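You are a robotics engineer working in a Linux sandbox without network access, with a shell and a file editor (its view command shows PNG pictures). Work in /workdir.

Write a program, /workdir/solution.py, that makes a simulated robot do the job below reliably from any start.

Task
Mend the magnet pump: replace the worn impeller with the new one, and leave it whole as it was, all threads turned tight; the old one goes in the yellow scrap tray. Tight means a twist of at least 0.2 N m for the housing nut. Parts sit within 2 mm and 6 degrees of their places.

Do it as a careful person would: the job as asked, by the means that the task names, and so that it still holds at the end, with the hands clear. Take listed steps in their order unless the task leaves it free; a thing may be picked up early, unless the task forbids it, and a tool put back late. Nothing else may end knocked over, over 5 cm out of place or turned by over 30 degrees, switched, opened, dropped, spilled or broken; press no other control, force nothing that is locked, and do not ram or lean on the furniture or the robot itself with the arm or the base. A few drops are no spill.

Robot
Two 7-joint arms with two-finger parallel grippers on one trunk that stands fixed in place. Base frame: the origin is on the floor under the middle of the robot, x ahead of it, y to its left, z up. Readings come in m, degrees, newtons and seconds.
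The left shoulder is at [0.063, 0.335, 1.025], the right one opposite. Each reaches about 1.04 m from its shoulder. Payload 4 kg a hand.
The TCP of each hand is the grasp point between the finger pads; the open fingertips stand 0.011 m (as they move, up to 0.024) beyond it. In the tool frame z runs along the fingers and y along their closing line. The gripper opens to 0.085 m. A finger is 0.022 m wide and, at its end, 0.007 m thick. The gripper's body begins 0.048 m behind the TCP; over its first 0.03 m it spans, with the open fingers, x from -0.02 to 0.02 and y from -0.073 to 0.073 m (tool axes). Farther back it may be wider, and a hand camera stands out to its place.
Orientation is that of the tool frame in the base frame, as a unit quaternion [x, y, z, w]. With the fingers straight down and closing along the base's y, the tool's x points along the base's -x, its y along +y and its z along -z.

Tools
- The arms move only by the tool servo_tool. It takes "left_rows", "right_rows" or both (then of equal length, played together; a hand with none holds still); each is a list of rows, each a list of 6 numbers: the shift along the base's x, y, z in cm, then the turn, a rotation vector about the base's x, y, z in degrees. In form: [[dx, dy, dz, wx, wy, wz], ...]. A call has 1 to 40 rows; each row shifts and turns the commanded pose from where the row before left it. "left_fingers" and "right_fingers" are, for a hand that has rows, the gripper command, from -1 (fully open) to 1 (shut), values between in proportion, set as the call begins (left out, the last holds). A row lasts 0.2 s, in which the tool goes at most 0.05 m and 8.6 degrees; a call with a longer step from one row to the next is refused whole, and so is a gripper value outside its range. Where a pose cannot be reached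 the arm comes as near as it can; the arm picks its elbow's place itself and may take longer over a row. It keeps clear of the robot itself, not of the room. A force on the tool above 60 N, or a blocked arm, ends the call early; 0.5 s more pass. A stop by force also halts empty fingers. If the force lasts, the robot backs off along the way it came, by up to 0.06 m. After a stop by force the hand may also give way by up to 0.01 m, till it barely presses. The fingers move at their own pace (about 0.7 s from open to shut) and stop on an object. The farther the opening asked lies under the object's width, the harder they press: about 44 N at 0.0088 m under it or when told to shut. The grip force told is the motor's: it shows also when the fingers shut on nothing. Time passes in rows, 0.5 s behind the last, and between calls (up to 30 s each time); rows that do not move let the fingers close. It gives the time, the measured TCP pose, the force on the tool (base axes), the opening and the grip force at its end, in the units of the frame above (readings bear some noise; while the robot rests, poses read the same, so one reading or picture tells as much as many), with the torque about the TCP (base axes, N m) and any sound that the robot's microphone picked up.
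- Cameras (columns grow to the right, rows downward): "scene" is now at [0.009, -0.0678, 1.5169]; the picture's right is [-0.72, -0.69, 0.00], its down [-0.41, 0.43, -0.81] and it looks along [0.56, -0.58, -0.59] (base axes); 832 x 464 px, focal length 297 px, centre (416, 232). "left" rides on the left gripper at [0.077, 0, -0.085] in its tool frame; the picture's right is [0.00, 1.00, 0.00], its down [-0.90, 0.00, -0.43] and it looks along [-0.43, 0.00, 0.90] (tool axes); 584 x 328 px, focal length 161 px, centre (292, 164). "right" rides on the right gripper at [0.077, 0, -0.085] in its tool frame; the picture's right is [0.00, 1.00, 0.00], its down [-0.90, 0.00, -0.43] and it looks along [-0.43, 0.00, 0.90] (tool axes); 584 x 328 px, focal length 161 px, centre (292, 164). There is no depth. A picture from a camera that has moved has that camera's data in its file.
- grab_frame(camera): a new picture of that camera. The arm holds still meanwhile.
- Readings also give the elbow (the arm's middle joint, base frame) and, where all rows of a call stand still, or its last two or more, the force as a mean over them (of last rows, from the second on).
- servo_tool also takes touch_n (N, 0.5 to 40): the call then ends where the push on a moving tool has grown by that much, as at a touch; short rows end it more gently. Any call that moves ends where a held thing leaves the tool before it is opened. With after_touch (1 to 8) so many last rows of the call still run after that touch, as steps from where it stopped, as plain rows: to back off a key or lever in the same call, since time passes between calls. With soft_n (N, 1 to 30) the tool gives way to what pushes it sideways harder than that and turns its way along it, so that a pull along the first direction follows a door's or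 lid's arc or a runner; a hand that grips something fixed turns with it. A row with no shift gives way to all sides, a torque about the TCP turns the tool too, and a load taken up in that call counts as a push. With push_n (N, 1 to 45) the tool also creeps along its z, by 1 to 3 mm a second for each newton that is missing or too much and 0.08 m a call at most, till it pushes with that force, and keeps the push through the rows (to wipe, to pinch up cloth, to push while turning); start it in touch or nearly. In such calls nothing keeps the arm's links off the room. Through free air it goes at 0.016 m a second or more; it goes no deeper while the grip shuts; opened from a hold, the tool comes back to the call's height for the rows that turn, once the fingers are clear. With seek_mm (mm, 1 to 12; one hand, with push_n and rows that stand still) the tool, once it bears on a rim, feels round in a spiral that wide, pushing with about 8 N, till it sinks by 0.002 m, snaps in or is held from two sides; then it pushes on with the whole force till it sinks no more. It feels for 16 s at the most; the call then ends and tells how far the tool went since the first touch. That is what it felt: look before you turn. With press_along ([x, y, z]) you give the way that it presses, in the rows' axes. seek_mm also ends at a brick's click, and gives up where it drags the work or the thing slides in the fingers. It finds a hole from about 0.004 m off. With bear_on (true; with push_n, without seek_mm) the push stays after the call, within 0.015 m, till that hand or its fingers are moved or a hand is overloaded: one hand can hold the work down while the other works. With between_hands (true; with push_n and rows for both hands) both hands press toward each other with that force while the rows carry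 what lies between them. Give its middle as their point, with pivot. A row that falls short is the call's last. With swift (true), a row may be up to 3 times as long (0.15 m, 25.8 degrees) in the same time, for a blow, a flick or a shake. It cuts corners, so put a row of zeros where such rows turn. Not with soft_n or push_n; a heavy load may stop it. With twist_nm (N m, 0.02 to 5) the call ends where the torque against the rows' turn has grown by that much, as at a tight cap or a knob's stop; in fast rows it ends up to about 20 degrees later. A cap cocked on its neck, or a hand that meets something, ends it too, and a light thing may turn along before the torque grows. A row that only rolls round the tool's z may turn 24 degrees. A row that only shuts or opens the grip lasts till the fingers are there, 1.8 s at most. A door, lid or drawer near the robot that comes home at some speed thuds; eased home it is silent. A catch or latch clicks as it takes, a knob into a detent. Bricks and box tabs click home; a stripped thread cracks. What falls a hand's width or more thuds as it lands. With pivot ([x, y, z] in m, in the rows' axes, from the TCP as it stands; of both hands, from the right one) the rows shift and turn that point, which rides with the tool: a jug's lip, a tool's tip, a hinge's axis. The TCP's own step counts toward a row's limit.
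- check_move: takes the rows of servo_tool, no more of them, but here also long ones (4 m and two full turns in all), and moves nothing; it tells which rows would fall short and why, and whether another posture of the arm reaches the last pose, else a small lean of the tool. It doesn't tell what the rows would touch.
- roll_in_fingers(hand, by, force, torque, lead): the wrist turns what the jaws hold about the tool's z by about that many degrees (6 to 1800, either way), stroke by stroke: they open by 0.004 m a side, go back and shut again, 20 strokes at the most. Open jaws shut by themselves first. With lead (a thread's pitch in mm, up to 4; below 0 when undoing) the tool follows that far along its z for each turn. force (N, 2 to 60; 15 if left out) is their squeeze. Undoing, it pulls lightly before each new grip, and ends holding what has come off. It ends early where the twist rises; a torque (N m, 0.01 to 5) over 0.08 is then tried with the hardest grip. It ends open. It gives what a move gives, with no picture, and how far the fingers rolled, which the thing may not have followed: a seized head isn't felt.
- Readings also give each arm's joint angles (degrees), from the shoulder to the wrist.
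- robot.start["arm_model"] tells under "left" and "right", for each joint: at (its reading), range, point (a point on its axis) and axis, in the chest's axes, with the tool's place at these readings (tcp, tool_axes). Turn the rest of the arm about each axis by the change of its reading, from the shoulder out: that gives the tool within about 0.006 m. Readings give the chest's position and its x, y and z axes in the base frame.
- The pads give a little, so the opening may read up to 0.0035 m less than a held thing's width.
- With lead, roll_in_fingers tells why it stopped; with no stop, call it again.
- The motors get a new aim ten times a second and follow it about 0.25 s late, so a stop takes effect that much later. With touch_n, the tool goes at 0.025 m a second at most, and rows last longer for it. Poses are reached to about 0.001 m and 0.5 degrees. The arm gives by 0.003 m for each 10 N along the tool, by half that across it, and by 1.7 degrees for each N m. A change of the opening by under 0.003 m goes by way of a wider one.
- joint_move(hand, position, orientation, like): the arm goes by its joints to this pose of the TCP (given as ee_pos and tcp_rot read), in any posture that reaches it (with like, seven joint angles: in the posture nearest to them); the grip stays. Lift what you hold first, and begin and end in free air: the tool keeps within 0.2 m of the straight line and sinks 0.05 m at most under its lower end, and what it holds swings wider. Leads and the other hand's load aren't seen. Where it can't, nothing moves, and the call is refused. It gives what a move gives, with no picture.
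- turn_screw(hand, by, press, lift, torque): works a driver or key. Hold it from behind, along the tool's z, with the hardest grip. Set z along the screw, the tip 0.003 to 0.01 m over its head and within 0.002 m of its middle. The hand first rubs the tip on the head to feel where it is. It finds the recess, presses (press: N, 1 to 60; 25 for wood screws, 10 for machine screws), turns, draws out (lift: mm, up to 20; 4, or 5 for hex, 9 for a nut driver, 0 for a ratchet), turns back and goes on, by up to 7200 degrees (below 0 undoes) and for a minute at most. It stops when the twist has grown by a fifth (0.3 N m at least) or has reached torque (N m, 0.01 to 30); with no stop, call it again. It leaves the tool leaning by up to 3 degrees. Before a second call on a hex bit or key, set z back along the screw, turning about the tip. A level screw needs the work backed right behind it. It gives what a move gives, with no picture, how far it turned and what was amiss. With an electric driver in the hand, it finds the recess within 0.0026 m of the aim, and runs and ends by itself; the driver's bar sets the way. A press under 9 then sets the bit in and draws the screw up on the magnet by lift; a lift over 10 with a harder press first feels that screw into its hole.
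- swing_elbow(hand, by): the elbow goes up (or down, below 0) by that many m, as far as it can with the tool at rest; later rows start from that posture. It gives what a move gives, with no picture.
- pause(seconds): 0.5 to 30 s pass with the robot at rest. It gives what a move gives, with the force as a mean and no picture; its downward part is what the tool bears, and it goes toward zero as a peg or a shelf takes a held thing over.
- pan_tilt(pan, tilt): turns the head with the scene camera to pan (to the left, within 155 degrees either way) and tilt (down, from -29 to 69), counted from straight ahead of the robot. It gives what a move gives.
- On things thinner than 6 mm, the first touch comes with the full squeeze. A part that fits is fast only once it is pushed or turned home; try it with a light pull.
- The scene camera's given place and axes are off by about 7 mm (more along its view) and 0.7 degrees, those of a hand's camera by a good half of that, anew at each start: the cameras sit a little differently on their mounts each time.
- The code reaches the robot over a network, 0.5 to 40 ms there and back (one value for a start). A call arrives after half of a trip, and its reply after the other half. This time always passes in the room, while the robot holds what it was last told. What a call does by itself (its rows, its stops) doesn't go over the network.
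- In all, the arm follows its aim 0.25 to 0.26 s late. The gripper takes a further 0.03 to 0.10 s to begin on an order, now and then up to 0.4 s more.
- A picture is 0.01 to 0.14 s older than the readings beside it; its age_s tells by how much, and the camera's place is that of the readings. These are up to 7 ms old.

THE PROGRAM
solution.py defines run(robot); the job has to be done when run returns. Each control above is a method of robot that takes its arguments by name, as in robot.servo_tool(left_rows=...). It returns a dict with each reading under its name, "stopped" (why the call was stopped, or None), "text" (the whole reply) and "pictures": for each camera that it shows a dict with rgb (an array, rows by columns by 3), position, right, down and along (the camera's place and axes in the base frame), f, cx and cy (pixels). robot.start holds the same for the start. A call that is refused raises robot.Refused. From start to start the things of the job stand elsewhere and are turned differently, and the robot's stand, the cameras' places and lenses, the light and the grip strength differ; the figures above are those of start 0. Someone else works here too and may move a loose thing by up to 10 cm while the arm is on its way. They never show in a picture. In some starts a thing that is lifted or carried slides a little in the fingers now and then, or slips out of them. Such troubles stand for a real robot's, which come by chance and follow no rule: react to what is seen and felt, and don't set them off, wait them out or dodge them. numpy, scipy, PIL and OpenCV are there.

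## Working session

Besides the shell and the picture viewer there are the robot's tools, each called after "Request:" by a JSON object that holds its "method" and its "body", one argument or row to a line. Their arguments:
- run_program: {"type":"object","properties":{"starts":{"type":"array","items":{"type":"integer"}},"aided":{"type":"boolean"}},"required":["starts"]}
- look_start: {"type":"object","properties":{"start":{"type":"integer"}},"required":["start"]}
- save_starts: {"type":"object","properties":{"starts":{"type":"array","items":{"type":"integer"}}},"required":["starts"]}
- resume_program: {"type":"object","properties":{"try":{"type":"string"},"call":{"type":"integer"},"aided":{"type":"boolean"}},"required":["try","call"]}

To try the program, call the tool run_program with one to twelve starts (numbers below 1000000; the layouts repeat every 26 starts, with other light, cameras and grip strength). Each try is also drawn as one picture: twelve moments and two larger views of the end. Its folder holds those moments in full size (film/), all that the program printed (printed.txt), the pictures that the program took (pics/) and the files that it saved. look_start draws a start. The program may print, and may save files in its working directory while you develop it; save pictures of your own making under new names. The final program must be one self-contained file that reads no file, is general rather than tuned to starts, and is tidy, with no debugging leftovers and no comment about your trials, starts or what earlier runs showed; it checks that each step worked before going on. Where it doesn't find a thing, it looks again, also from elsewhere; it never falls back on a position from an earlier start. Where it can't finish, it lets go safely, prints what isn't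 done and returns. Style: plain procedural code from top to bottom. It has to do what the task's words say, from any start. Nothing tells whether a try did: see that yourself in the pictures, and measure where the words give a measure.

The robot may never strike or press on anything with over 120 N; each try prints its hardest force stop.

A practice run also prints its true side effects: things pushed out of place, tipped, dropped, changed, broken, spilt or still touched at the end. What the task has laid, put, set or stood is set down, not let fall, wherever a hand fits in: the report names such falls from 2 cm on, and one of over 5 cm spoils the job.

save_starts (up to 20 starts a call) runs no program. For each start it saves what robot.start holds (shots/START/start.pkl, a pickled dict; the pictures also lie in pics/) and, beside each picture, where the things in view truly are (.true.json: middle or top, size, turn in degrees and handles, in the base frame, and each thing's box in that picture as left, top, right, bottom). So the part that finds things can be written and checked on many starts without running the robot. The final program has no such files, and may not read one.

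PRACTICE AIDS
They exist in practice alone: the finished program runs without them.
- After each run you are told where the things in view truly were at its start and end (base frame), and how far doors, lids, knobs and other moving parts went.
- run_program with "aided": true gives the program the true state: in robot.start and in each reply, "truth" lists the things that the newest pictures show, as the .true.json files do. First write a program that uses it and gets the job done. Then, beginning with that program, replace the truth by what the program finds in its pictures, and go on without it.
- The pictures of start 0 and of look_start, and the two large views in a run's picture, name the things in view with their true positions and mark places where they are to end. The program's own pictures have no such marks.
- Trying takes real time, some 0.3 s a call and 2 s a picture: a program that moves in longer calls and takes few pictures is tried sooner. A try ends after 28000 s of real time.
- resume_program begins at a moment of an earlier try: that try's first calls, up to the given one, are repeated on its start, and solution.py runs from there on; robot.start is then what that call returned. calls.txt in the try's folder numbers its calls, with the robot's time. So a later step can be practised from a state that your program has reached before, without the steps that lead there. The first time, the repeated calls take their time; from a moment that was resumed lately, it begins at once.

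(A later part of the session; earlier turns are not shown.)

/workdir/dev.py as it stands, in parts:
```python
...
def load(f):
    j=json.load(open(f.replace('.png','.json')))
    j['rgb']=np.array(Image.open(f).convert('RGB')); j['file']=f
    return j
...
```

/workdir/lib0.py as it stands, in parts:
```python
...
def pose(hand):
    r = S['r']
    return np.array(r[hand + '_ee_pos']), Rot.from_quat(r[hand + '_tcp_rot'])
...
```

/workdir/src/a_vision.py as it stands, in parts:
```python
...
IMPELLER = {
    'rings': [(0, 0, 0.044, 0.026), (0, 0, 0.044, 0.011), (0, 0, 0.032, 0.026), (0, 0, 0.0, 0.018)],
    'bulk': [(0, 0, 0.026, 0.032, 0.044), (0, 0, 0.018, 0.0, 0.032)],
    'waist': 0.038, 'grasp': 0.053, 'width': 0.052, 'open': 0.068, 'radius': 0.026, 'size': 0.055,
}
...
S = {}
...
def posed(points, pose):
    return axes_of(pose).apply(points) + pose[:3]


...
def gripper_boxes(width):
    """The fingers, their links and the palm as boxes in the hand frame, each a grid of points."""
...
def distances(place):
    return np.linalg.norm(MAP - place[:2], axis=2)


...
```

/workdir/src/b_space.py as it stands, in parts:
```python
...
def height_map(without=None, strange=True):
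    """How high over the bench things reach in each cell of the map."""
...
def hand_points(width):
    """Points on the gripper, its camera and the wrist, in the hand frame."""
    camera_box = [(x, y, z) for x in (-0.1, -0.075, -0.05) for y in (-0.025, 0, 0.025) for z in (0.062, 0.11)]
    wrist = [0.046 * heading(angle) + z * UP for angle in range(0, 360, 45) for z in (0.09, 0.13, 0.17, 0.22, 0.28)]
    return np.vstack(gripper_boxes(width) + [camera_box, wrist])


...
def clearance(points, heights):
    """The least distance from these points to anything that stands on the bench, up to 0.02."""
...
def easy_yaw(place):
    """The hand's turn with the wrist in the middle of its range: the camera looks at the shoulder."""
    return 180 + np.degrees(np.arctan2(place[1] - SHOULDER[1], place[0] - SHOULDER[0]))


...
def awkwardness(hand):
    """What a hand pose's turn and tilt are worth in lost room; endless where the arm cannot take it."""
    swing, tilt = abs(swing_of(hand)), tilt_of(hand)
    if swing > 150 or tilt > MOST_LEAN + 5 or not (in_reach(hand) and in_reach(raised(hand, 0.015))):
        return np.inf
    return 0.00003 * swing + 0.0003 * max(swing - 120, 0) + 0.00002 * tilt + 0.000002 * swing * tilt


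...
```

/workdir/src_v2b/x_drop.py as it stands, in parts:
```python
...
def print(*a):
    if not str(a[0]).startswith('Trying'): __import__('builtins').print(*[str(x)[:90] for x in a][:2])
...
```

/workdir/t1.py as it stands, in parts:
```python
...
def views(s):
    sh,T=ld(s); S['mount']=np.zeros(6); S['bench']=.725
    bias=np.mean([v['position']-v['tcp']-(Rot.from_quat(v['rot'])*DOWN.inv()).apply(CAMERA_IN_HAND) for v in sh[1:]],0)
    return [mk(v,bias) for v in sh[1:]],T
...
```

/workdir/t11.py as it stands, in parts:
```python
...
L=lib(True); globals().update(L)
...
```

```bash
cd /workdir && sed -n 330,641p src/a_vision.py; cat src/z_debug.py src/x_toss.py build.py sub.py lg.sh ov.sh
```

```text
            edges += [[0, 0, z, radius, np.degrees(np.arctan2(eye[1], eye[0])) + side, 1, len(shape['rings']) + k]
                      for side in (-half, half)]
    edges = np.array(edges)
    outward = heading(edges[:, 4]).T
    along = np.where(edges[:, 5:6] > 0, UP, np.cross(UP, outward))
    return edges[:, :3] + edges[:, 3:4] * outward, outward, along, edges[:, 6].astype(int)


def fit(views, shape, pose, leeway, windows=(3, 2, 1.5), calibrate=False):
    """Fit a shape's edges to those in the views.

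    Its waist may shift along and turn about x, y and z by about the six figures of leeway. Gives
    the pose, the share of the edge points in sight that was found, and how many are in sight. With
    calibrate the camera's mount is fitted too.
    """
    waist, axes = shape['waist'] * UP, axes_of(pose).as_matrix()
    swells = [SWELL] * (len(shape['rings']) + len(centred(shape)['bulk']))
    spread = np.r_[leeway[:3], np.radians(leeway[3:]), [0.01 * calibrate] * 6, swells]
    free = spread > 0

    def unpack(step):
        x = np.zeros(len(spread))
        x[free] = step * spread[free]
        turned = cv2.Rodrigues(x[3:6])[0] @ axes
        return pose[:3] + x[:3] + (axes - turned) @ waist, turned, S['mount'] + x[6:12], x[12:, None]

    def misfit(step, matches):
        foot, turned, mount, swell = unpack(step)
        gaps = [((project(view, (points + outward * swell[which]) @ turned.T + foot, mount) - at) * normals).sum(1)
                for view, points, outward, which, at, normals in matches]
        return np.concatenate(gaps + [0.3 * step])

    step = np.zeros(free.sum())
    for window in windows:
        foot, turned, mount, swell = unpack(step)
        matches, in_sight = [], 0
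        for view in views:
            eye = (camera(view, mount)[0] - foot) @ turned
            points, outward, along, which = edges_of(shape, eye)
            world = (points + outward * swell[which]) @ turned.T + foot
            pixels = project(view, world, mount)
            tangent = project(view, world + 1e-4 * along @ turned.T, mount) - pixels
            normals = tangent[:, ::-1] * [1, -1] / np.linalg.norm(tangent, axis=1)[:, None].clip(1e-9)
            offset, found = find_edges(view, pixels, normals, window)
            visible = sample(view['free'], pixels[None], cv2.INTER_NEAREST)[0] > 0
            visible &= ~hidden(eye, points, shape['bulk'])
            at = pixels + normals * offset[:, None]
            matches.append((view, *(item[visible & found] for item in (points, outward, which, at, normals))))
            in_sight += visible.sum()
        step = least_squares(misfit, step, args=(matches,), loss='soft_l1', f_scale=window / 6, max_nfev=12).x
    foot, turned, mount, _ = unpack(step)
    if calibrate:
        S['mount'] = mount
    on_edge = (np.abs(misfit(step, matches)[:-len(step)]) < 0.6).sum()
    return pose_of(foot, Rot.from_matrix(turned)), on_edge / max(in_sight, 0.3 * len(points)), in_sight


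def grey_gains(views):
    """The gains of red, green and blue that make the housing look grey in these views of the closed pump."""
    points = posed(outline(centred(HOUSING), -0.002), S['pump'])[None]
    colours = np.log(np.vstack([sample(view['rgb'], project(view, points))[0] for view in views]) + 1)
    cast = np.median(colours - colours.mean(1, keepdims=True), axis=0)
    return np.exp(cast.max() - cast)


def balanced(rgb, gains):
    return np.minimum(rgb * gains, 255).astype(np.float32)


def greenness(rgb):
    red, green, blue = np.moveaxis(np.log(rgb + 8), -1, 0)
    return np.minimum(green - (red + blue) / 2, 2 * (green - np.maximum(red, blue)) + 0.06)


def is_bench(rgb, share=0.42):
    return greenness(cv2.GaussianBlur(rgb, (0, 0), 0.8)) > share * S['greenness']


def is_glare(rgb):
    return rgb[..., :2].min(-1) > 240


def may_be_bench(rgb):
    return is_bench(rgb) | is_glare(rgb)


def yellowness(rgb):
    red, green, blue = np.moveaxis(rgb, -1, 0)
    return np.maximum((green - blue > 0.2 * green + 5) & (red > 0.97 * green) & (green > 0.69 * red), 0.4 * is_glare(rgb))


def colour_signs(name, rgb):
    """1 where the colour is that of a part (pale, brown or brassy), 0 where it may be in shade or glare, else -1."""
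    red, green, blue = np.moveaxis(rgb, -1, 0)
    if name in PALE:
        possible = (rgb.min(-1) > 0.75 * rgb.max(-1)) & (rgb.min(-1) > 25) & ~is_bench(rgb, 0.72)
        sure = (rgb.min(-1) > (70 if name == 'housing' else 90)) & ~is_bench(rgb)
    else:
        possible = (red - blue > 0.1 * red + 4) & (red > 0.95 * green)
        sure = (red - blue > 0.2 * red + 5) & ((green - blue < 0.66 * (red - blue)) | (name in NUTS))
    return np.where(possible & sure, 1.0, np.where(possible | is_glare(rgb), 0.0, -1.0))


def with_signs(view, name):
    """The view with a sign for each pixel: 1 where it shows the part, below 0 where it does not, and
    0 where that colour may be something else's."""
    eye, axes = camera(view)
    rows, columns = np.indices(view['free'].shape)
    rays = np.dstack([(np.dstack([columns, rows]) - view['centre']) / view['f'], np.ones(rows.shape)]) @ axes.T
    ground = eye + rays * (S['bench'] - eye[2]) / np.minimum(rays[..., 2:], -1e-6)
    alike = sample(1.0 * ~S['barred'], (ground[..., 1::-1] - MAP_CORNER[::-1]) / MAP_CELL) < 0.5
    covered = np.zeros(alike.shape, bool)
    others = PALE + ['body'] * (name == 'housing') if name in PALE else NUTS + ['worn impeller'] + ['tray'] * (name in NUTS)
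    for other, blocks in known_things(but=name):
        pixels = silhouette(view, blocks)
        covered |= pixels
        alike[pixels] = other in others
    signs = colour_signs(name, view['rgb'])
    return dict(view, signs=np.where(signs > 0, ~alike, signs * np.where(covered, 0.3, 1)) * view['free'])


def support(views, points):
    """For a grid of points, how well the views' signs agree that they lie in the part: up to 1."""
    total, seen = np.zeros((2,) + points.shape[:2])
    for view in views:
        pixels = project(view, points)
        total += sample(view['signs'], pixels)
        seen += sample(view['free'], pixels, cv2.INTER_NEAREST)
    return total / np.maximum(seen, min(len(views), 2))


def colour_share(views, z, test):
    """For each cell of the bench map, the share of the views in which its colour passes the test,
    and whether any view shows it."""
    passed, seen = np.zeros((2,) + MAP_SIZE)
    for view in views:
        image, valid = from_above(view, MAP, z)
        passed += test(image) * valid
        seen += valid
    return passed / np.maximum(seen, 1), seen > 0


def in_box(points, pose, half):
    c, s, _ = heading(pose[5])
    return (np.abs((points - pose[:2]) @ [[c, -s], [s, c]]) <= half).all(-1)


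def distances(place):
    return np.linalg.norm(MAP - place[:2], axis=2)


def tray_in(views):
    """The pose of the yellow tray's floor, if the views show it."""
    yellow, seen = colour_share(views, S['bench'] + TRAY_HEIGHT, yellowness)
    points = level_grid(np.full(2, -26 * MAP_CELL), (53, 53), MAP_CELL)
    best = (0.42, None)
    for turn in range(0, 180, 6):
        inner, box, outer = (in_box(points, np.r_[0, 0, 0, 0, 0, turn], TRAY_HALF + grow) for grow in (-0.016, 0, 0.014))
        shares = []
        for area in (box, box & ~inner, outer & ~box):
            kernel = area / area.sum()
            shares.append(cv2.filter2D(yellow, -1, kernel) / np.maximum(cv2.filter2D(seen * 1.0, -1, kernel), 0.7))
        score = (shares[0] + shares[1]) / 2 - shares[2]
        peak = np.array(np.unravel_index(score.argmax(), MAP_SIZE))
        if score.max() > best[0]:
            best = (score.max(), np.r_[MAP_CORNER + peak * MAP_CELL, S['bench'] + TRAY_FLOOR, 0, 0, turn])
    log('tray', *best) #D
    return best[1]


def pump_in(views):
    """The rough pose of the closed pump, from the view that shows it best; None if none does."""
    best = (1.0, None)
    for view in views:
        for score, place in scan(view, PUMP, S['bench'] + SEAT['housing'], MAP.mean((0, 1)), 0.5, 0.002):
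            pose, votes = scan_turn([view], PUMP, np.r_[place, 0, 0, 0])
            if score + votes > best[0]:
                best = (score + votes, pose)
    return best[1]


def fit_pump_and_mount(views, far_views, rough):
    """Fit the pump's pose together with the camera's mount, from views all round the pump."""
    seen = [project(view, scan(view, PUMP, rough[2], rough, 0.03, 0.001)[0][1] + 0.025 * UP) for view in views]

    def misfit(x):
        mount, point = S['mount'] + np.r_[x[:3], 0, 0, 0], rough[:3] + np.r_[x[3:], 0.025]
        return np.concatenate([project(view, point, mount) - at for view, at in zip(views, seen)] + [100 * x[:3]])

    x = least_squares(misfit, np.zeros(5), x_scale=0.001, loss='soft_l1').x
    S['mount'] = S['mount'] + np.r_[x[:3], 0, 0, 0]
    leeway = (0.01, 0.01, 0.01, 0, 0, 3)
    pose = fit(views, PUMP, rough + np.r_[x[3:], 0, 0, 0, 0], leeway, (6, 4, 3, 2), calibrate=True)[0]
    return fit(views + far_views, PUMP, pose, leeway, (3, 2, 1.5, 1.5), calibrate=True)[:2]


def blobs_in(views, name, near, reach):
    """Places within reach of another where the views agree on a lump of the part's colour, best first."""
    views, radius = [with_signs(view, name) for view in views], shape_of(name)['radius']
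    levels, blur = np.arange(0.004, 0.14, MAP_CELL), min(radius / 3, 0.012) / MAP_CELL
    volume = np.dstack([support(views, np.dstack([MAP, np.full(MAP_SIZE, S['bench'] + z)])) for z in levels])
    lump = ndimage.gaussian_filter(volume, blur, mode='constant')
    highest = ndimage.maximum_filter(height_map(name, strange=False), int(2 * radius / MAP_CELL)) + 1.5 * radius + 0.01
    outside = (distances(near) > reach) | (distances(SHOULDER) > 0.92) | S['barred']
    lump[(levels > highest[..., None]) | outside[..., None]] = -1
    around = ndimage.uniform_filter(volume, (int(5 * radius / MAP_CELL),) * 2 + (1,))
    score = lump - np.maximum(around, -0.3) - (0.4 * distances(near) + 2 * np.maximum(distances(SHOULDER) - 0.8, 0))[..., None]
    peaks = np.argwhere((lump == ndimage.maximum_filter(lump, 11)) & (lump > 0.1))
    peaks = sorted(map(tuple, peaks), key=lambda peak: -score[peak])
    log('  blobs', name, [(*np.round(MAP[p[:2]], 3).tolist(), round(float(levels[p[2]]), 3), round(float(lump[p]), 2), round(float(score[p]), 2)) for p in peaks[:4]]) #D
    return [np.append(MAP[peak[:2]], S['bench'] + levels[peak[2]]) for peak in peaks]


def lump_signs(view, size):
    return np.minimum(view['signs'], 0.3 * view['signs'])


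def edge_signs(view, size):
    """Up to 1 near edges that border on the part's colour; near is about so many pixels."""
    slope = np.sqrt(sum((cv2.Sobel(view['rgb'], cv2.CV_32F, a, 1 - a) ** 2).sum(2) for a in (0, 1))) / 8
    edges = slope / (slope + 12) * ndimage.binary_dilation(view['signs'] >= 0) * ndimage.binary_erosion(view['free'])
    return cv2.GaussianBlur(ndimage.maximum_filter(edges, int(size) | 1), (0, 0), size / 3)


def rough_poses(views, shape, place):
    """Poses near a place in which a shape lies in the lump that the views show, with its rings on
    edges. The best come first."""
    cell, slack = 0.001 + shape['rings'][0][3] / 16, np.array([8, 8, 11])
    inside = outline(shape, -0.5 * cell)
    rims = np.vstack([[heading(angle) * radius + z * UP for angle in np.arange(0, 360, 0.25 / radius)]
                      for _, _, z, radius in shape['rings']])
    middle = inside.mean(0)
    half = int(np.linalg.norm(rims - middle, axis=1).max() / cell) + 2 + slack
    cube = place + (np.moveaxis(np.indices(2 * half + 1), 0, -1) - half) * cell
    volumes = []
    for signs in (lump_signs, edge_signs):
        marked = [dict(view, signs=signs(view, cell * view['f'] / np.linalg.norm(view['eye'] - place))) for view in views]
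        volume = support(marked, cube.reshape(len(cube), -1, 3)).reshape(cube.shape[:3])
        volume[cube[..., 2] < S['bench'] - cell] = -2
        volumes.append(np.lib.stride_tricks.sliding_window_view(volume.astype(np.float32), 2 * slack + 1))
    found = []
    for tilt in [*range(0, 180, 12), 179]:
        for way in np.arange(0, 360, 360 / (1 + int(30 * np.sin(np.radians(tilt))))):
            pose = np.r_[0, 0, 0, tilt * heading(way)]
            score = sum(shifted[tuple((np.round(posed(points - middle, pose) / cell).astype(int) + half - slack).T)].mean(0)
                        for shifted, points in zip(volumes, (inside, rims)))
            shift = (np.array(np.unravel_index(score.argmax(), score.shape)) - slack) * cell
            found.append((score.max(), np.r_[place + shift - posed(middle, pose), pose[3:]]))
    poses = []
    for _, pose in sorted(found, key=lambda pair: -pair[0]):
        if all(angle_between(pose, other) > 20 for other in poses):
            poses.append(pose)
    return poses


def refit(views, name, pose, leeway, windows=(5, 3, 2, 1.5)):
    """As fit for a part on the bench, with a mark up to 1 for how well its edges and colour agree."""
    shape = shape_of(name)
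    top = posed(outline(shape), pose)[:, 2].max() + 0.005
    over = [block for other, blocks in known_things(but=name) for block in blocks
            if block[:, 2].max() > top and other != 'tray']
    views = [dict(view, free=view['free'] * ~silhouette(view, over)) for view in views]
    pose, quality, in_sight = fit(views, centred(shape), pose, leeway, windows)
    if shape is HOUSING:
        pose = scan_turn(views, shape, pose, 0.1 * (len(views) == 1))[0]
        pose, quality, in_sight = fit(views, shape, pose, (*leeway[:5], 2))
    views = [dict(view, signs=1.0 * (colour_signs(name, view['rgb']) >= 0) * view['free']) for view in views]
    colour = support(views, posed(outline(centred(shape), -0.002), pose)[None]).mean()
    points = posed(outline(shape), pose)
    sunk = S['bench'] - 0.002 - points[:, 2].min()
    afloat = room_under(points, height_map(name, strange=False), 0.004).min() - 0.008
    log('    refit', name, pose, quality, colour, max(sunk, afloat)) #D
    return pose, quality - 0.7 * max(0.85 - colour, 0) - 30 * max(sunk, afloat, 0), in_sight


def pose_in(views, name, place):
    """The likeliest pose of a part that stands or lies in any way near a place, and its mark."""
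    shape, signed = shape_of(name), [with_signs(view, name) for view in views]
    poses = [pose for pose in (seat_of(name), S['parts'].get(name, S['tray'])) if apart(pose, place) < shape['size']]
    # Seen from above, a lump seems to reach down to the bench, so the part may be higher.
    for lump in blobs_in(views, name, place, 0.05)[:2]:
        poses += rough_poses(signed, centred(shape), lump + shape['size'] / 4 * UP)[:8]
    for kept in (4, 1):
        fits = [refit(views, name, pose, (0.003, 0.003, 0.003, 8, 8, 8)) for pose in poses]
        fits = sorted(fits, key=lambda found: (0.4 - found[1]) * np.sqrt(found[2]))[:kept]
        poses = [found[0] for found in fits]
    log('  pose', name, *(fits[0] if fits else ())) #D
    return fits[0][:2] if fits else (None, -np.inf)


def grip_in(view, shape, grip):
    """The pose of the held part, from a view in the hand frame and its pose as last known.

    One view hardly tells a shift across the fingers from one along them, so the part is taken to
    slide the way its weight pulls; a change that is within the camera's error is taken for none.
    """
    down = axes_of(view['hand']).inv().apply(-UP) * [1, 0, 1]
    leeway = (0.0001 + 0.003 * abs(down[0]), 0.0001, 0.003, 0.3, 3, 3 * (shape is HOUSING))
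    fits = []
    for slide in (0, 0.003, 0.006, 0.009):
        pose = fit([view], centred(shape), grip + np.r_[slide * down, 0, 0, 0], leeway, (4, 3, 2))[0]
        if shape is HOUSING:
            pose = scan_turn([view], shape, pose, 1)[0]
        fits.append(fit([view], shape, pose, leeway, (2, 1.5)))
    pose, quality, _ = max(fits, key=lambda found: found[1])
    log('  grip', (compose(inverse(grip), pose)) * [1000, 1000, 1000, 1, 1, 1], quality) #D
    if quality < GOOD_MARK - 0.1:
        return grip
    if shape is HOUSING or angle_between(pose, grip) > 3:
        return pose
    shift = posed(shape['waist'] * UP, pose) - posed(shape['waist'] * UP, grip)
    return grip + np.r_[shift, 0, 0, 0] * (np.linalg.norm(shift) > 0.002)
import pickle, traceback, time
np.set_printoptions(precision=4, suppress=True, linewidth=250)
D = {'log': [], 'views': [], 'calls': 0, 'truth': [], 'states': {}}
def log(*a):
    D['log'].append('[%d %.0f] ' % (D['calls'], S['reply'].get('t', 0)) + ' '.join('%.3f' % x if isinstance(x, (float, np.floating)) else str(x).replace('\n', ' ') for x in a))
def trace(rows, stops):
    r = S['reply']; tot = np.sum(rows, 0)
    extra = [l for l in r['text'].split('\n') if not l.startswith(('left_', 'right_', 'chest', 'head ', 't:', 'right joints', 'stopped', 'left joints'))]
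    log('    .', len(rows), np.round(tot * [10, 10, 10, 1, 1, 1], 1), {k[-7:]: round(v, 2) for k, v in stops.items()} or '', '@', np.round(here() * [1000, 1000, 1000, 1, 1, 1], 1), 'F', r.get('right_mean force', r['right_contact_force']), 'M', r['right_ft_torque'][2], 'w', r['right_gripper_width'], 'STOP ' + r['stopped'][:150] if r['stopped'] else '', *extra)
def keep(view):
    D['views'].append(dict({k: v for k, v in view.items() if k not in ('rgb', 'free')}, call=D['calls'], here=here(), width=opening(), held=S['held'], grip=S.get('grip'), truth=D['truth'], mount=S['mount'], bench=S['bench'], state=pickle.dumps({k: S[k] for k in ('parts', 'lost', 'pump', 'tray', 'greenness') if k in S})))
def true_pose(name, pose):
    kind = kind_of(name); mid = posed(np.array({'nut': [0, 0, .0145], 'impeller': [0, 0, .022], 'housing': [-.008, 0, .028]}[kind]), pose)
    c = [t for t in D['truth'] if t['name'] == {'nut': 'housing nut', 'housing': 'pump housing'}.get(kind, name) and 'centre' in t]
    if not c: return ''
    t = min(c, key=lambda t: np.linalg.norm(t['centre'] - mid))
    return 'ERR %s tilt %.0f/%s turn %.1f/%s' % (np.round((mid - t['centre']) * 1000, 1), tilt_of(pose), t['tilt'], pose[5], t['yaw'] + 90)
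class Wrap:
    def __init__(s, robot): s.robot = robot; s.start = robot.start; s.Refused = robot.Refused
    def __getattr__(s, n):
        def f(**k):
            r = getattr(s.robot, n)(**k); D['calls'] += 1
            if 'truth' in r and n == 'grab_frame': D['truth'] = r['truth']
            return r
        return f
def debug(robot): return Wrap(robot)
def mark(*tag):
    log('MARK', *tag); D['states'][D['calls']] = pickle.dumps(S | {'reply': {k: v for k, v in S['reply'].items() if k not in ('pictures', 'truth')}})
def dump():
    open('log.txt', 'w').write('\n'.join(D['log']) + '\n')
    pickle.dump((D['views'], D['states']), open('views.pkl', 'wb'))
    print('t', S['reply'].get('t'), 'calls', D['calls'])
import random
SALT = 'b'
def toss(robot, name, rng):
    u = rng.random(); a = rng.uniform(0, 360)
    place = S['tray'][:3] + rng.uniform(0, 0.08) * heading(a) if u < 0.15 else S['pump'][:3] + rng.uniform(0.0, 0.14) * heading(a)
    place[0] = np.clip(place[0], 0.60, 0.77); place[1] = min(place[1], S['pump'][1] + 0.12)
    hand = leaning(place, rng.uniform(0, 15 if name == 'housing' else 40), easy_yaw(place) + rng.uniform(-40, 40)); hand[2] = S['bench']
    hand[2] = safe_level([hand], opening()) + rng.uniform(0, 0.025)
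    travel(robot, hand)
    log('DROP', name, held_pose())
    S['parts'][name], S['held'] = held_pose(), None
    S['lost'].add(name); set_fingers(robot, opening() + 0.015)
def regain(robot, name):
    if name in S['lost']: back_off(robot)
    if name in NUTS and on_stud(name): unscrew(robot, name)
    fetch(robot, name)
def mend(robot, steps):
    rng = random.Random(str(robot.start['right_joint angles']) + str(robot.start['pictures']['scene']['f']) + SALT)
    get_ready(robot); persist(robot, survey)
    u = rng.random(); out = []
    if u < 0.3:
        for n in NUTS: persist(robot, take_off, n)
        names = ['housing'] * 9
    elif u < 0.55: names = ['new impeller'] * 12 + ['first nut'] * 9
    else: names = ['first nut'] * 12 + ['new impeller'] * 9
    dead = set()
    for name in names:
        if name in dead or S['reply']['t'] > 1150: continue
        try:
            if S['held'] != name:
                if S['held']: persist(robot, put_aside)
                persist(robot, regain, name)
            toss(robot, name, rng); t = S['reply']['t']
            persist(robot, regain, name); log('REGAINED', name, S['reply']['t'] - t); out.append(round(S['reply']['t'] - t))
        except (RuntimeError, robot.Refused) as e:
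            log('GAVEUP', name, repr(e)); dead.add(name); out.append(name + ': ' + str(e)); S['lost'].discard(name); S['missed'] = []
            if S['held']: break
    __import__('builtins').print(names[0], out)
def print(*a):
    if not str(a[0]).startswith(('Trying', 'The pump', 't')): __import__('builtins').print(*[str(x)[:600] for x in a][:2])
import sys,re
parts=[open(f'/workdir/src/{n}.py').read() for n in ('a_vision','b_space','c_motion','d_job')]
s=''.join(p.rstrip('\n')+'\n\n' for p in parts).rstrip('\n')+'\n'
if sys.argv[1]=='final':
    s=''.join(l for l in s.splitlines(True) if not l.rstrip().endswith('#D'))
else:
    s+='\n\n'+open('/workdir/src/z_debug.py').read()
    for extra in sys.argv[2:]: s+='\n'+open(extra).read()
open('/workdir/solution.py','w').write(s)
compile(s,'solution.py','exec'); print(len(s.splitlines()),'lines')
def sub(f,a,b,n=1):
    s=open(f).read(); assert s.count(a)>=1,(f,a); assert n==0 or s.count(a)==n,(f,a,s.count(a)); open(f,'w').write(s.replace(a,b))
def func(f,name,new):
    import re
    s=open(f).read(); i=s.index(f'def {name}('); m=re.search(r'\n\n\n(?=\S)',s[i:]); j=i+m.start() if m else len(s.rstrip('\n'))
    open(f,'w').write(s[:i]+new.strip('\n')+s[j:])
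A,B,C,Dj='src/a_vision.py','src/b_space.py','src/c_motion.py','src/d_job.py'
#!/bin/bash
# lg.sh run  [from to] : log without servo traces
awk -v a=${2:-0} -v b=${3:-99999} '{n=substr($1,2)+0} n>=a && n<=b' runs/$1/log.txt | if [ -z "$4" ]; then grep -v '\]     \. '; else cat; fi | sed 's/  */ /g; s/\[ /[/g; s/ \]/]/g' | cut -c1-${W:-230}
#!/bin/bash
W=400 ./lg.sh $1 ${2:-0} ${3:-99999} | grep -E "DROP|found|MISHAP|REGAINED|GAVEUP|\] grasp|set down|POSTURE" | python3 -c "
import sys,re
for l in sys.stdin:
    l=re.sub(r'-?\d+\.\d{3,}',lambda m:('%.3f'%float(m[0]) if abs(float(m[0]))<1.2 else '%.0f'%float(m[0])),l.strip()); l=re.sub(r' turn .*','',l); l=re.sub(r'(first nut|new impeller|housing) ','',l)
    print(l[:150])"
```

```bash
cd /workdir && ls runs | tail -45 | tr '\n' ' '; echo; for r in runs/021_* runs/028_*; do n=$(grep -c "no thread" $r/log.txt); m=$(grep -c "probe .* nut" $r/log.txt); echo "$r nothread=$n probes=$m t=$(tail -1 $r/log.txt | cut -c1-12)"; done
```

```text
019_start9 020_start0 020_start11 020_start13 020_start14 020_start15 020_start17 020_start2 020_start3 020_start5 020_start7 020_start8 020_start9 021_start22 021_start24 021_start25 021_start27 021_start29 021_start31 021_start33 021_start35 021_start37 021_start39 021_start41 021_start43 027_start205 027_start252 027_start255 027_start276 027_start277 027_start281 027_start287 027_start298 028_start205 028_start237 028_start252 028_start254 028_start255 028_start274 028_start276 028_start277 028_start281 028_start287 028_start29 028_start298 
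runs/021_start22 nothread=0 probes=4 t=[640 1268]  
runs/021_start24 nothread=0 probes=4 t=[636 1246]  
runs/021_start25 nothread=0 probes=3 t=[574 1166]  
runs/021_start27 nothread=0 probes=3 t=[631 1217]  
runs/021_start29 nothread=0 probes=0 t=[602 1047] F
runs/021_start31 nothread=0 probes=3 t=[590 1177]  
runs/021_start33 nothread=0 probes=3 t=[618 1199]  
runs/021_start35 nothread=0 probes=3 t=[622 1216]  
runs/021_start37 nothread=0 probes=3 t=[708 1341]  
runs/021_start39 nothread=0 probes=3 t=[597 1200]  
runs/021_start41 nothread=0 probes=4 t=[592 1169]  
runs/021_start43 nothread=0 probes=3 t=[647 1263]  
runs/028_start205 nothread=4 probes=17 t=[833 1507]  
runs/028_start237 nothread=0 probes=3 t=[597 1184]  
runs/028_start252 nothread=0 probes=3 t=[592 1201]  
runs/028_start254 nothread=0 probes=3 t=[560 1135]  
runs/028_start255 nothread=1 probes=4 t=[670 1287]  
runs/028_start274 nothread=1 probes=4 t=[670 1266]  
runs/028_start276 nothread=0 probes=5 t=[705 1288]  
runs/028_start277 nothread=0 probes=3 t=[651 1240]  
runs/028_start281 nothread=0 probes=3 t=[589 1194]  
runs/028_start287 nothread=2 probes=5 t=[633 1281]  
runs/028_start29 nothread=0 probes=3 t=[668 1305]  
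runs/028_start298 nothread=0 probes=4 t=[744 1487]  
```

```bash
cd /workdir && for s in 274 287; do r=$(ls runs | grep "028_start$s"); echo == $r; W=170 ./lg.sh $r | awk '/MARK screw_on/{f=1} f' | grep -E "MARK|held|probe|no thread|MISHAP|snug" | head -50; done
```

```text
== 028_start274
[385 721] MARK screw_on first nut
[395 731] held first nut [-0.1272 0. -42.6247 0.2551 0.0228 -15.5163] ERR [0.7 0.2 -0.6] tilt 0/0 turn -152.6/60.0
[397 733] held first nut [-0.1272 0. -42.6247 0.2551 0.0228 -15.5163] ERR [0.2 0.9 -0.] tilt 0/0 turn -152.6/60.0
[399 737] held first nut [-0.1272 0. -42.6247 0.2551 0.0228 -15.5163] ERR [-0. 0.8 -0.9] tilt 4/4 turn -86.1/127.0
[405 745] probe first nut [0. 0.] [-0.9748 0.6608 -2.7971 0.1596 0.0281 -85.5676]
[410 756] no thread
[413 757] held first nut [-0.1272 0. -42.6247 0. 0. -15.5163] ERR [0.3 -0.6 0.3] tilt 1/0 turn 81.8/-67.0
[419 768] probe first nut [1.2 0.] [-1.3451 1.7009 -2.0969 0.0382 0.2532 -85.8209]
[464 896] snug first nut 11
[467 899] MARK screw_on second nut
[478 911] held second nut [0.2995 0. -42.3264 -0.033 -0.1097 -0.1097] ERR [0.4 -0. -0.6] tilt 0/0 turn -146.6/62.0
[480 912] held second nut [0.2995 0. -42.3264 -0.033 -0.1097 -0.1097] ERR [1.1 0.5 -0.] tilt 0/0 turn -146.6/62.0
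[482 916] held second nut [0.2995 0. -42.3264 -0.033 -0.1097 -0.1097] ERR [0. 0.2 -0.] tilt 0/1 turn -65.4/144.0
[488 922] probe second nut [0. 0.] [-0.636 0.4398 -2.7996 0.0966 -0.0615 -65.0448]
[525 1034] snug second nut 11
[528 1036] MARK screw_on third nut
[538 1047] held third nut [-0.1019 0. -42.7278 0.1388 0.3349 0.] ERR [0.5 0.4 -0.6] tilt 0/0 turn -171.9/46.0
[540 1048] held third nut [-0.1019 0. -42.7278 0.1388 0.3349 0.] ERR [0.8 -0.3 -0.] tilt 0/0 turn -171.9/46.0
[542 1053] held third nut [-0.1019 0. -42.7278 0.1388 0.3349 0.] ERR [-0.7 -0.2 -0.] tilt 0/0 turn -73.4/144.0
[548 1059] probe third nut [0. 0.] [-0.4379 0.0437 -2.8002 0.1839 -0.1369 -73.3287]
[591 1168] snug third nut 11
[594 1170] MARK tighten first nut
[616 1200] MARK tighten second nut
[644 1231] MARK tighten third nut
[667 1263] MARK check_scrap worn impeller
== 028_start287
[347 703] MARK screw_on first nut
[349 706] MISHAP the first nut is not where it was
[365 732] MARK screw_on first nut
[377 749] held first nut [2.2632 0. -41.9818 -0.0292 -5.9451 137.0295] ERR [-0.2 -0.2 -0.6] tilt 0/0 turn -4.1/72.0
[379 750] held first nut [2.2632 0. -41.9818 -0.0292 -5.9451 137.0295] ERR [-0.2 0.3 -0.8] tilt 0/0 turn -4.0/72.0
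[381 755] held first nut [2.2632 0. -41.9818 -0.0292 -5.9451 137.0295] ERR [0.5 0. -0.5] tilt 4/4 turn 66.2/143.0
[387 761] probe first nut [0. 0.] [0.6346 -0.5327 -2.9885 0.0554 -0.3192 66.703]
[392 772] no thread
[394 773] held first nut [3.5314 -0.0399 -44.3195 -0.1483 -3.4041 137.0313] ERR [-0.6 1.7 -2.4] tilt 4/6 turn -125.5/-49.0
[400 784] probe first nut [1.2 0.] [-0.1111 0.2942 -4.537 0.1873 -0.1319 66.7048]
[405 796] no thread
[407 796] held first nut [5.4477 -0.1683 -42.3652 -0.4182 -5.028 137.037] ERR [0.2 1.2 -0.8] tilt 6/8 turn -125.0/-37.0
[412 807] probe first nut [-1.2 0.] [-0.3398 0.3574 -2.8066 0.2915 0.215 66.7105]
[451 932] snug first nut 11
[454 935] MARK screw_on second nut
[462 944] held second nut [-0.4855 0. -42.8894 0.028 0.1111 -0.1111] ERR [0.5 -0.2 0.4] tilt 0/0 turn -151.8/56.0
[464 946] held second nut [-0.4855 0. -42.8894 0.028 0.1111 -0.1111] ERR [0.2 -0.1 -0.5] tilt 0/0 turn -151.8/56.0
[466 950] held second nut [-0.4855 0. -42.8894 0.028 0.1111 -0.1111] ERR [-0.2 0.5 -0.4] tilt 0/0 turn -65.7/142.0
[468 953] probe second nut [0. 0.] [-0.5863 0.2225 -2.6999 -0.2903 0.1843 -64.9714]
[509 1066] snug second nut 11
[512 1068] MARK screw_on third nut
[521 1078] held third nut [0.5774 0. -42.9902 -0.2333 -0.1061 0.2291] ERR [0.6 -0.4 -0.6] tilt 0/1 turn -175.5/43.0
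[523 1080] held third nut [0.5774 0. -42.9902 -0.2333 -0.1061 0.2291] ERR [0.2 -0.2 -0.5] tilt 0/1 turn -175.5/43.0
[525 1085] held third nut [0.5774 0. -42.9902 -0.2333 -0.1061 0.2291] ERR [-0. 0.2 -1.] tilt 0/1 turn -72.9/146.0
[529 1089] probe third nut [0. 0.] [-0.3725 0.0525 -3.3986 0.0474 -0.3206 -72.9612]
[566 1193] snug third nut 11
[569 1195] MARK tighten first nut
[590 1226] MARK tighten second nut
[610 1252] MARK tighten third nut
[630 1278] MARK check_scrap worn impeller
```

```bash
cd /workdir && for r in runs/028_*; do echo "$r $(W=200 ./lg.sh $(basename $r) | grep -B1 -E '\] grasp (worn|housing)' | grep -E 'best grasp' | awk '{printf "%s ", $NF}')  | $(W=200 ./lg.sh $(basename $r) | grep -E '\] grasp worn' | head -1 | cut -c1-150)"; done; cat t14.py t11.py
```

```text
runs/028_start205 0.010 -0.099 0.020   | [293 604] grasp worn impeller [0.7103 -0.2101 0.8098 0. 0. -169.5543] 0.000 [0. 0. -0.053 0. 0. 169.6196]
runs/028_start237 0.010 0.001 0.020   | [278 598] grasp worn impeller [0.7101 -0.1598 0.8101 0. 0. 179.6679] -15.000 [0. 0. -0.053 0. 0. -179.6542]
runs/028_start252 0.010 0.001 0.020   | [292 623] grasp worn impeller [0.7099 -0.16 0.81 0. 0. 179.6598] -15.000 [0. 0. -0.053 0. 0. -179.6274]
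runs/028_start254 0.010 0.000 0.020   | [269 582] grasp worn impeller [0.7103 -0.26 0.81 0. 0. -143.8587] 30.000 [0. 0. -0.053 0. 0. 143.8835]
runs/028_start255 0.010 0.001 0.020   | [295 614] grasp worn impeller [0.7099 -0.1599 0.8098 0. 0. 179.669] -15.000 [0. 0. -0.053 0. 0. -179.5594]
runs/028_start274 0.010 -0.001 0.020   | [317 634] grasp worn impeller [0.711 -0.16 0.8096 0.0124 2. 179.6438] -14.989 [-0.0013 0. -0.0527 -0. 2. -179.6423]
runs/028_start276 0.010 -0.099 0.020   | [283 606] grasp worn impeller [0.7102 -0.21 0.8102 0. 0. -169.5471] 0.000 [0. 0. -0.053 0. 0. 169.5283]
runs/028_start277 0.010 0.001 0.020   | [302 615] grasp worn impeller [0.7099 -0.16 0.8097 0. 0. 179.6618] -15.000 [0. 0. -0.053 0. 0. -179.687]
runs/028_start281 0.010 -0.001 0.020   | [301 628] grasp worn impeller [0.7102 -0.1601 0.8104 0. 0. -90.3597] 75.000 [0. 0. -0.053 0. 0. 90.3844]
runs/028_start287 0.010 -0.001 0.020   | [277 611] grasp worn impeller [0.7103 -0.1599 0.8099 0. 0. -90.3388] 75.000 [0. 0. -0.053 0. 0. 90.3623]
runs/028_start29 0.010 -0.004 0.020   | [295 608] grasp worn impeller [0.7095 -0.1595 0.8092 -2.8466 -2.8102 134.6316] -60.075 [0.0027 -0. -0.0524 0. -4. -134.6589]
runs/028_start298 0.010 -0.099 0.020   | [277 596] grasp worn impeller [0.7102 -0.2598 0.8099 0. 0. -173.8399] 0.000 [0. 0. -0.053 0. 0. 173.8277]
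from t11 import *
L['log']=lambda *a:None
for run,call,name in (('019_start0',506,'new impeller'),('019_start2',470,'new impeller'),('019_start7',574,'first nut'),('019_start9',123,'first nut'),('019_start5',127,'first nut'),('019_start11',236,'second nut'),('019_start13',310,'third nut'),('019_start14',606,'third nut'),('019_start15',443,'worn impeller'),('019_start4',375,'housing'),('019_start4',556,'first nut'),('019_start4',589,'first nut'),('019_start0',389,'housing'),('019_start16',568,'housing')):
    V,st=pickle.load(open(f'runs/{run}/views.pkl','rb')); S.clear(); S.update(pickle.loads(st[min(c for c in st if c>=call)])); S['missed']=[]
    pose=settled(name,S['parts'][name]); print(run,name,pose)
    for k in range(2):
        t=time.time(); L['log']=lambda *a:print('   score %.4f'%a[1],end=' ')
        g=best_grasp(name,pose)
        if g is None: print('NONE'); break
        S['missed'].append(g); grip=compose(inverse(g),pose); a=axes_of(grip).apply(UP)
        S['held'],S['grip']=name,grip; h=hands_to_lay(np.array([.65,-.3,.725])); S['held']=None
        print(g,'swing %.0f tilt %.0f'%(swing_of(g),tilt_of(g)),'axis',a.round(2),'lay lean %.0f'%tilt_of(h[0]),'part tilt %.0f'%tilt_of(compose(h[0],grip)),len(h),'%.1fs'%(time.time()-t))
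from rv import *
import time
L=lib(True); globals().update(L)
def setup(run,calls):
    vs=runviews(run,L,calls)
    st=L['states']; k=max(c for c in st if c<=calls[0]); S.update(pickle.loads(st[k])); S.update(pickle.loads(vs[0]['state'])); S['held']=None; S['mount']=vs[0]['mount']; S['bench']=vs[0]['bench']
    if 'gains' not in S or run[:3]<'022':
        S['gains'],S['greenness']=gains_of(run); S['mount']=vs[0]['mount']; S['bench']=vs[0]['bench']
    for v in vs: v['rgb']=balanced(v['rgb'],S['gains'])
    return vs
def gains_of(run):
    import os
    f=f'runs/{run}/gains.pkl'
    if not os.path.exists(f):
        V,st=pickle.load(open(f'runs/{run}/views.pkl','rb')); ks=sorted(st); keep=dict(S)
        vs=runviews(run,L,[v['call'] for v in V[:12]]); S.update(pickle.loads(st[ks[1]])); g=grey_gains(vs[6:12])
        pictures=[from_above(dict(v,rgb=balanced(v['rgb'],g)),MAP,S['bench']) for v in vs[:6]]; near=distances(S['pump'])<.3
        gr=np.percentile(np.concatenate([greenness(rgb[valid&near]) for rgb,valid in pictures]),60)
        pickle.dump((g,gr),open(f,'wb')); S.clear(); S.update(keep)
    return pickle.load(open(f,'rb'))
def truth(vs,name): 
    return [(t['centre'],t['tilt'],t['yaw']+90) for t in vs[0]['truth'] if t['name']=={'housing':'pump housing'}.get(name,name)]
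if __name__=='__main__':
  for run,calls in (('017_start10',(273,275,277)),('017_start12',(279,281,283)),('017_start12',(285,287,289)),('017_start12',(291,293,295)),('017_start12',(315,317,319)),('017_start10',(359,361,363)),('017_start10',(383,385,387))):
    vs=setup(run,calls); print(run,calls,len(vs),truth(vs,'housing'))
    refit(vs,'housing',seat_of('housing'),(.003,.003,.003,8,8,8))
    B=blobs_in(vs,'housing',S['parts']['housing'],np.inf); t=time.time()
    L["log"]=lambda *a:print(*a) if "pose" in a[0] else None
    p=pose_in(vs,'housing',B[0]); L['log']=lambda *a:print(*['%.3f'%x if isinstance(x,(float,np.floating)) else x for x in a])
    print('  ->',None if p is None else (p,posed(np.array([-.008,0,.028]),p),tilt_of(p)),time.time()-t)
```

```bash
cd /workdir && ls -d src_*; awk '/^def best_grasp/,/^def hand_for/' src_v2a/b_space.py; for r in runs/021_*; do echo "$r $(W=200 ./lg.sh $(basename $r) | grep -B1 -E '\] grasp (worn)' | grep -E 'best grasp' | awk '{printf "%s ", $NF}')  | $(W=200 ./lg.sh $(basename $r) | grep -E '\] grasp worn' | head -1 | cut -c1-110)"; done
```

```text
src_v1
src_v2a
src_v2b
def best_grasp(name, pose):
    """The hand pose that takes a part round its waist with most room and least aslant; None if none does."""
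    shape, heights = shape_of(name), height_map(name)
    floor = S['bench'] + TRAY_FLOOR * in_box(pose[:2], S['tray'], TRAY_HALF)
    points = np.vstack([hand_points(shape['open']), *gripper_boxes(shape['width'])[:2]])
    level = np.degrees(np.arctan2(pose[4], pose[3])) + 90 - pose[5] if tilt_of(pose) else easy_yaw(pose) - pose[5]
    yaws, leans = level + np.arange(0, 360, 15), [*range(-100, -40, 5), *range(-40, 40, 2), *range(40, 220, 5)]
    if shape is HOUSING:
        yaws, leans = range(75, 286, 15), range(-30, 45, 3)
    options = []
    for yaw in yaws:
        for lean in leans:
            depth = 0.3 * shape['radius'] * abs(np.sin(np.radians(lean))) * (shape is not HOUSING)
            hand = backed(leaning(shape['waist'] * UP, lean, yaw), shape['grasp'] - shape['waist'] - depth)
            hand = compose(pose, hand)
            cost = awkwardness(hand) + 0.0006 * min(abs(lean), 10) + 0.0001 * abs(lean)
            cost += 0.0004 * max(lean - MOST_LEAN + 4, LEAST_LEAN + 4 - lean, 0)
            cost += 0.0001 * abs(yaw - 180) * (shape is HOUSING)
            options.append((cost, hand))
    best = (-np.inf, None)
    for cost, hand in sorted(options, key=lambda pair: pair[0]):
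        if 0.02 - cost <= best[0]:
            break
        world = posed(points, hand)
        if (world[:, 2] - floor > np.where(points[:, 2] < 0.02, 0.0012, 0.01)).all():
            room = min(clearance(world, heights), clearance(posed(points, backed(hand, 0.03)), heights))
            best = max(best, (room - cost - 0.1 * (room < 0.001), hand), key=lambda pair: pair[0])
    return best[1]


def hand_for(pose, yaw=None):
runs/021_start22 -0.001   | [327 672] grasp worn impeller [0.7103 -0.16 0.8102 0. 0. -90.3465] 75.000 [0. 0. -0.053 0. 0. 90.3829]
runs/021_start24 -0.001   | [303 634] grasp worn impeller [0.7103 -0.1599 0.8103 0. 0. -90.3428] 75.000 [0. 0. -0.053 0. 0. 90.3533]
runs/021_start25 0.001   | [268 591] grasp worn impeller [0.7102 -0.16 0.8098 0. 0. 179.6527] -15.000 [0. 0. -0.053 0. 0. -179.6675]
runs/021_start27 -0.001   | [317 633] grasp worn impeller [0.7102 -0.1602 0.8101 0. 0. -90.3621] 75.000 [0. 0. -0.053 0. 0. 90.3631]
runs/021_start29 -0.001 0.020 0.020 0.015 0.020 0.020 0.020 0.020 0.020 0.020   | [332 672] grasp worn impeller [0.7102 -0.1602 0.81 0. 0. -90.3648] 75.000 [0. 0. -0.053 0. 0. 90.3312]
runs/021_start31 -0.001   | [295 610] grasp worn impeller [0.7102 -0.1602 0.8101 0. 0. -90.3623] 75.000 [0. 0. -0.053 0. 0. 90.4128]
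runs/021_start33 -0.099 0.020   | [286 600] grasp worn impeller [0.7103 -0.2598 0.8099 0. 0. -173.8385] 0.000 [-0. -0. -0.053 0. 0. 173.8908]
runs/021_start35 0.001   | [292 624] grasp worn impeller [0.7099 -0.1597 0.8101 0. 0. 179.6867] -15.000 [0. 0. -0.053 0. 0. -179.6646]
runs/021_start37 -0.099   | [274 580] grasp worn impeller [0.7099 -0.2597 0.81 0. 0. -173.83] 0.000 [0. 0. -0.053 0. 0. 173.8273]
runs/021_start39 0.001   | [277 598] grasp worn impeller [0.71 -0.1601 0.8104 0. 0. 179.6493] -15.000 [0. 0. -0.053 0. 0. -179.6183]
runs/021_start41 0.001   | [287 604] grasp worn impeller [0.71 -0.16 0.81 0. 0. 179.6552] -15.000 [0. 0. -0.053 0. 0. -179.6783]
runs/021_start43 -0.004   | [295 611] grasp worn impeller [0.7094 -0.1596 0.8097 -2.8468 -2.8099 134.6263] -60.075 [0.0027 0. -0.0524 -0. 
```

```bash
cd /workdir && cat rv.py | head -40; cat > t23.py <<'E'
from t11 import *
L['log']=lambda *a:None
for run,call in (('028_start205',293),('028_start237',278),('028_start29',295)):
    V,st=pickle.load(open(f'runs/{run}/views.pkl','rb')); S.clear(); S.update(pickle.loads(st[max(c for c in st if c<=call)])); S['missed']=[]
    name='worn impeller'; pose=S['parts'][name]; shape=IMPELLER; heights=height_map(name)
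    print(run,pose,S['pump'],S['doubtful'][distances(pose)<.07].max())
    op=hand_points(shape['open']); cl=np.vstack(gripper_boxes(shape['width'])[:2]); gap=np.vstack([box for width in np.arange(shape['width'], 0, -0.015) for box in gripper_boxes(width)[:2]])
    for sw in range(-90,91,15):
        hand=np.r_[pose[:2],pose[2]+shape['grasp'],0,0,easy_yaw(pose)+sw]
        print(sw,['%.4f'%clearance(posed(p,hand),heights) for p in (op,cl,gap)],'%.4f'%awkwardness(hand))
E
python3 t23.py
```

```text
import pickle, glob, numpy as np
from PIL import Image
from scipy.spatial.transform import Rotation as Rot
np.set_printoptions(precision=4, suppress=True, linewidth=220)
def runviews(run, ns, calls=None):
    V, st = pickle.load(open(f'/workdir/runs/{run}/views.pkl','rb'))
    F = sorted(glob.glob(f'/workdir/runs/{run}/pics/*right.png'), key=lambda f:int(f.split('/')[-1].split('_')[0]))
    import json
    P = [json.load(open(f[:-3]+'json')) for f in F]; k = 0; G = []
    for v in V:
        j = next(j for j in range(k, len(F)) if np.linalg.norm(P[j]['position'] - v['eye']) < 0.003 and np.abs(P[j]['along'] - v['axes'][:, 2]).max() < 2e-4)
        G.append(F[j]); k = j + 1
    if calls is not None: G = [f for v, f in zip(V, G) if v['call'] in calls]; last = V[-1]; V = [v for v in V if v['call'] in calls]
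    for v,f in zip(V,G):
        v['file']=f; v['u8']=np.array(Image.open(f).convert('RGB')); v['rgb']=v['u8'].astype(np.float32)
        v['hand']=v['here']
        ns['S']['mount']=V[-1]['mount']
        v['free']=ns['unhidden'](v,ns['gripper_boxes'](v['width']))
    ns['S']['bench']=V[-1]['bench']; ns['S']['mount']=V[-1]['mount']; ns['states']=st
    return V
def lib(verbose=False):
    ns={'log':(lambda *a:print(*['%.3f'%x if isinstance(x,(float,np.floating)) else x for x in a])) if verbose else (lambda *a:None)}
    exec(''.join(open(f'/workdir/src/{n}.py').read() for n in ('a_vision','b_space','c_motion','d_job')),ns)
    return ns
028_start205 [ 0.7103 -0.2101  0.7568  0.      0.      0.0653] [ 0.7103 -0.2101  0.7848  0.      0.      0.0653] 0.0
-90 ['0.0025', '0.0051', '0.0009'] 0.0027
-75 ['0.0050', '0.0051', '0.0008'] 0.0023
-60 ['0.0084', '0.0051', '0.0007'] 0.0018
-45 ['0.0031', '0.0051', '0.0008'] 0.0014
-30 ['0.0043', '0.0051', '0.0009'] 0.0009
-15 ['0.0029', '0.0051', '0.0007'] 0.0004
0 ['0.0048', '0.0051', '0.0006'] 0.0000
15 ['0.0062', '0.0051', '0.0009'] 0.0004
30 ['0.0051', '0.0052', '0.0007'] 0.0009
45 ['0.0084', '0.0051', '0.0006'] 0.0014
60 ['0.0025', '0.0051', '0.0007'] 0.0018
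75 ['0.0039', '0.0051', '0.0007'] 0.0023
90 ['0.0025', '0.0051', '0.0009'] 0.0027
028_start237 [ 0.7101 -0.1598  0.7571  0.      0.      0.0136] [ 0.7101 -0.1598  0.7851  0.      0.      0.0136] 0.0
-90 ['0.0031', '0.0052', '0.0006'] 0.0027
-75 ['0.0084', '0.0052', '0.0006'] 0.0023
-60 ['0.0063', '0.0051', '0.0006'] 0.0018
-45 ['0.0024', '0.0051', '0.0006'] 0.0014
-30 ['0.0034', '0.0051', '0.0006'] 0.0009
-15 ['0.0029', '0.0051', '0.0011'] 0.0004
0 ['0.0063', '0.0051', '0.0007'] 0.0000
15 ['0.0048', '0.0052', '0.0006'] 0.0004
30 ['0.0082', '0.0051', '0.0007'] 0.0009
45 ['0.0084', '0.0052', '0.0006'] 0.0014
60 ['0.0030', '0.0051', '0.0006'] 0.0018
75 ['0.0043', '0.0051', '0.0010'] 0.0022
90 ['0.0031', '0.0052', '0.0006'] 0.0027
028_start29 [ 0.7102 -0.1602  0.7568  0.      0.     -0.0273] [ 0.7102 -0.1602  0.7848  0.      0.     -0.0273] 0.0
-90 ['0.0029', '0.0051', '0.0007'] 0.0027
-75 ['0.0084', '0.0051', '0.0006'] 0.0023
-60 ['0.0084', '0.0051', '0.0006'] 0.0018
-45 ['0.0047', '0.0051', '0.0006'] 0.0014
-30 ['0.0061', '0.0051', '0.0007'] 0.0009
-15 ['0.0035', '0.0051', '0.0009'] 0.0004
0 ['0.0039', '0.0052', '0.0006'] 0.0000
15 ['0.0030', '0.0051', '0.0006'] 0.0004
30 ['0.0058', '0.0051', '0.0006'] 0.0009
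45 ['0.0084', '0.0051', '0.0006'] 0.0014
60 ['0.0027', '0.0051', '0.0006'] 0.0018
75 ['0.0041', '0.0051', '0.0010'] 0.0023
90 ['0.0029', '0.0051', '0.0007'] 0.0027
```

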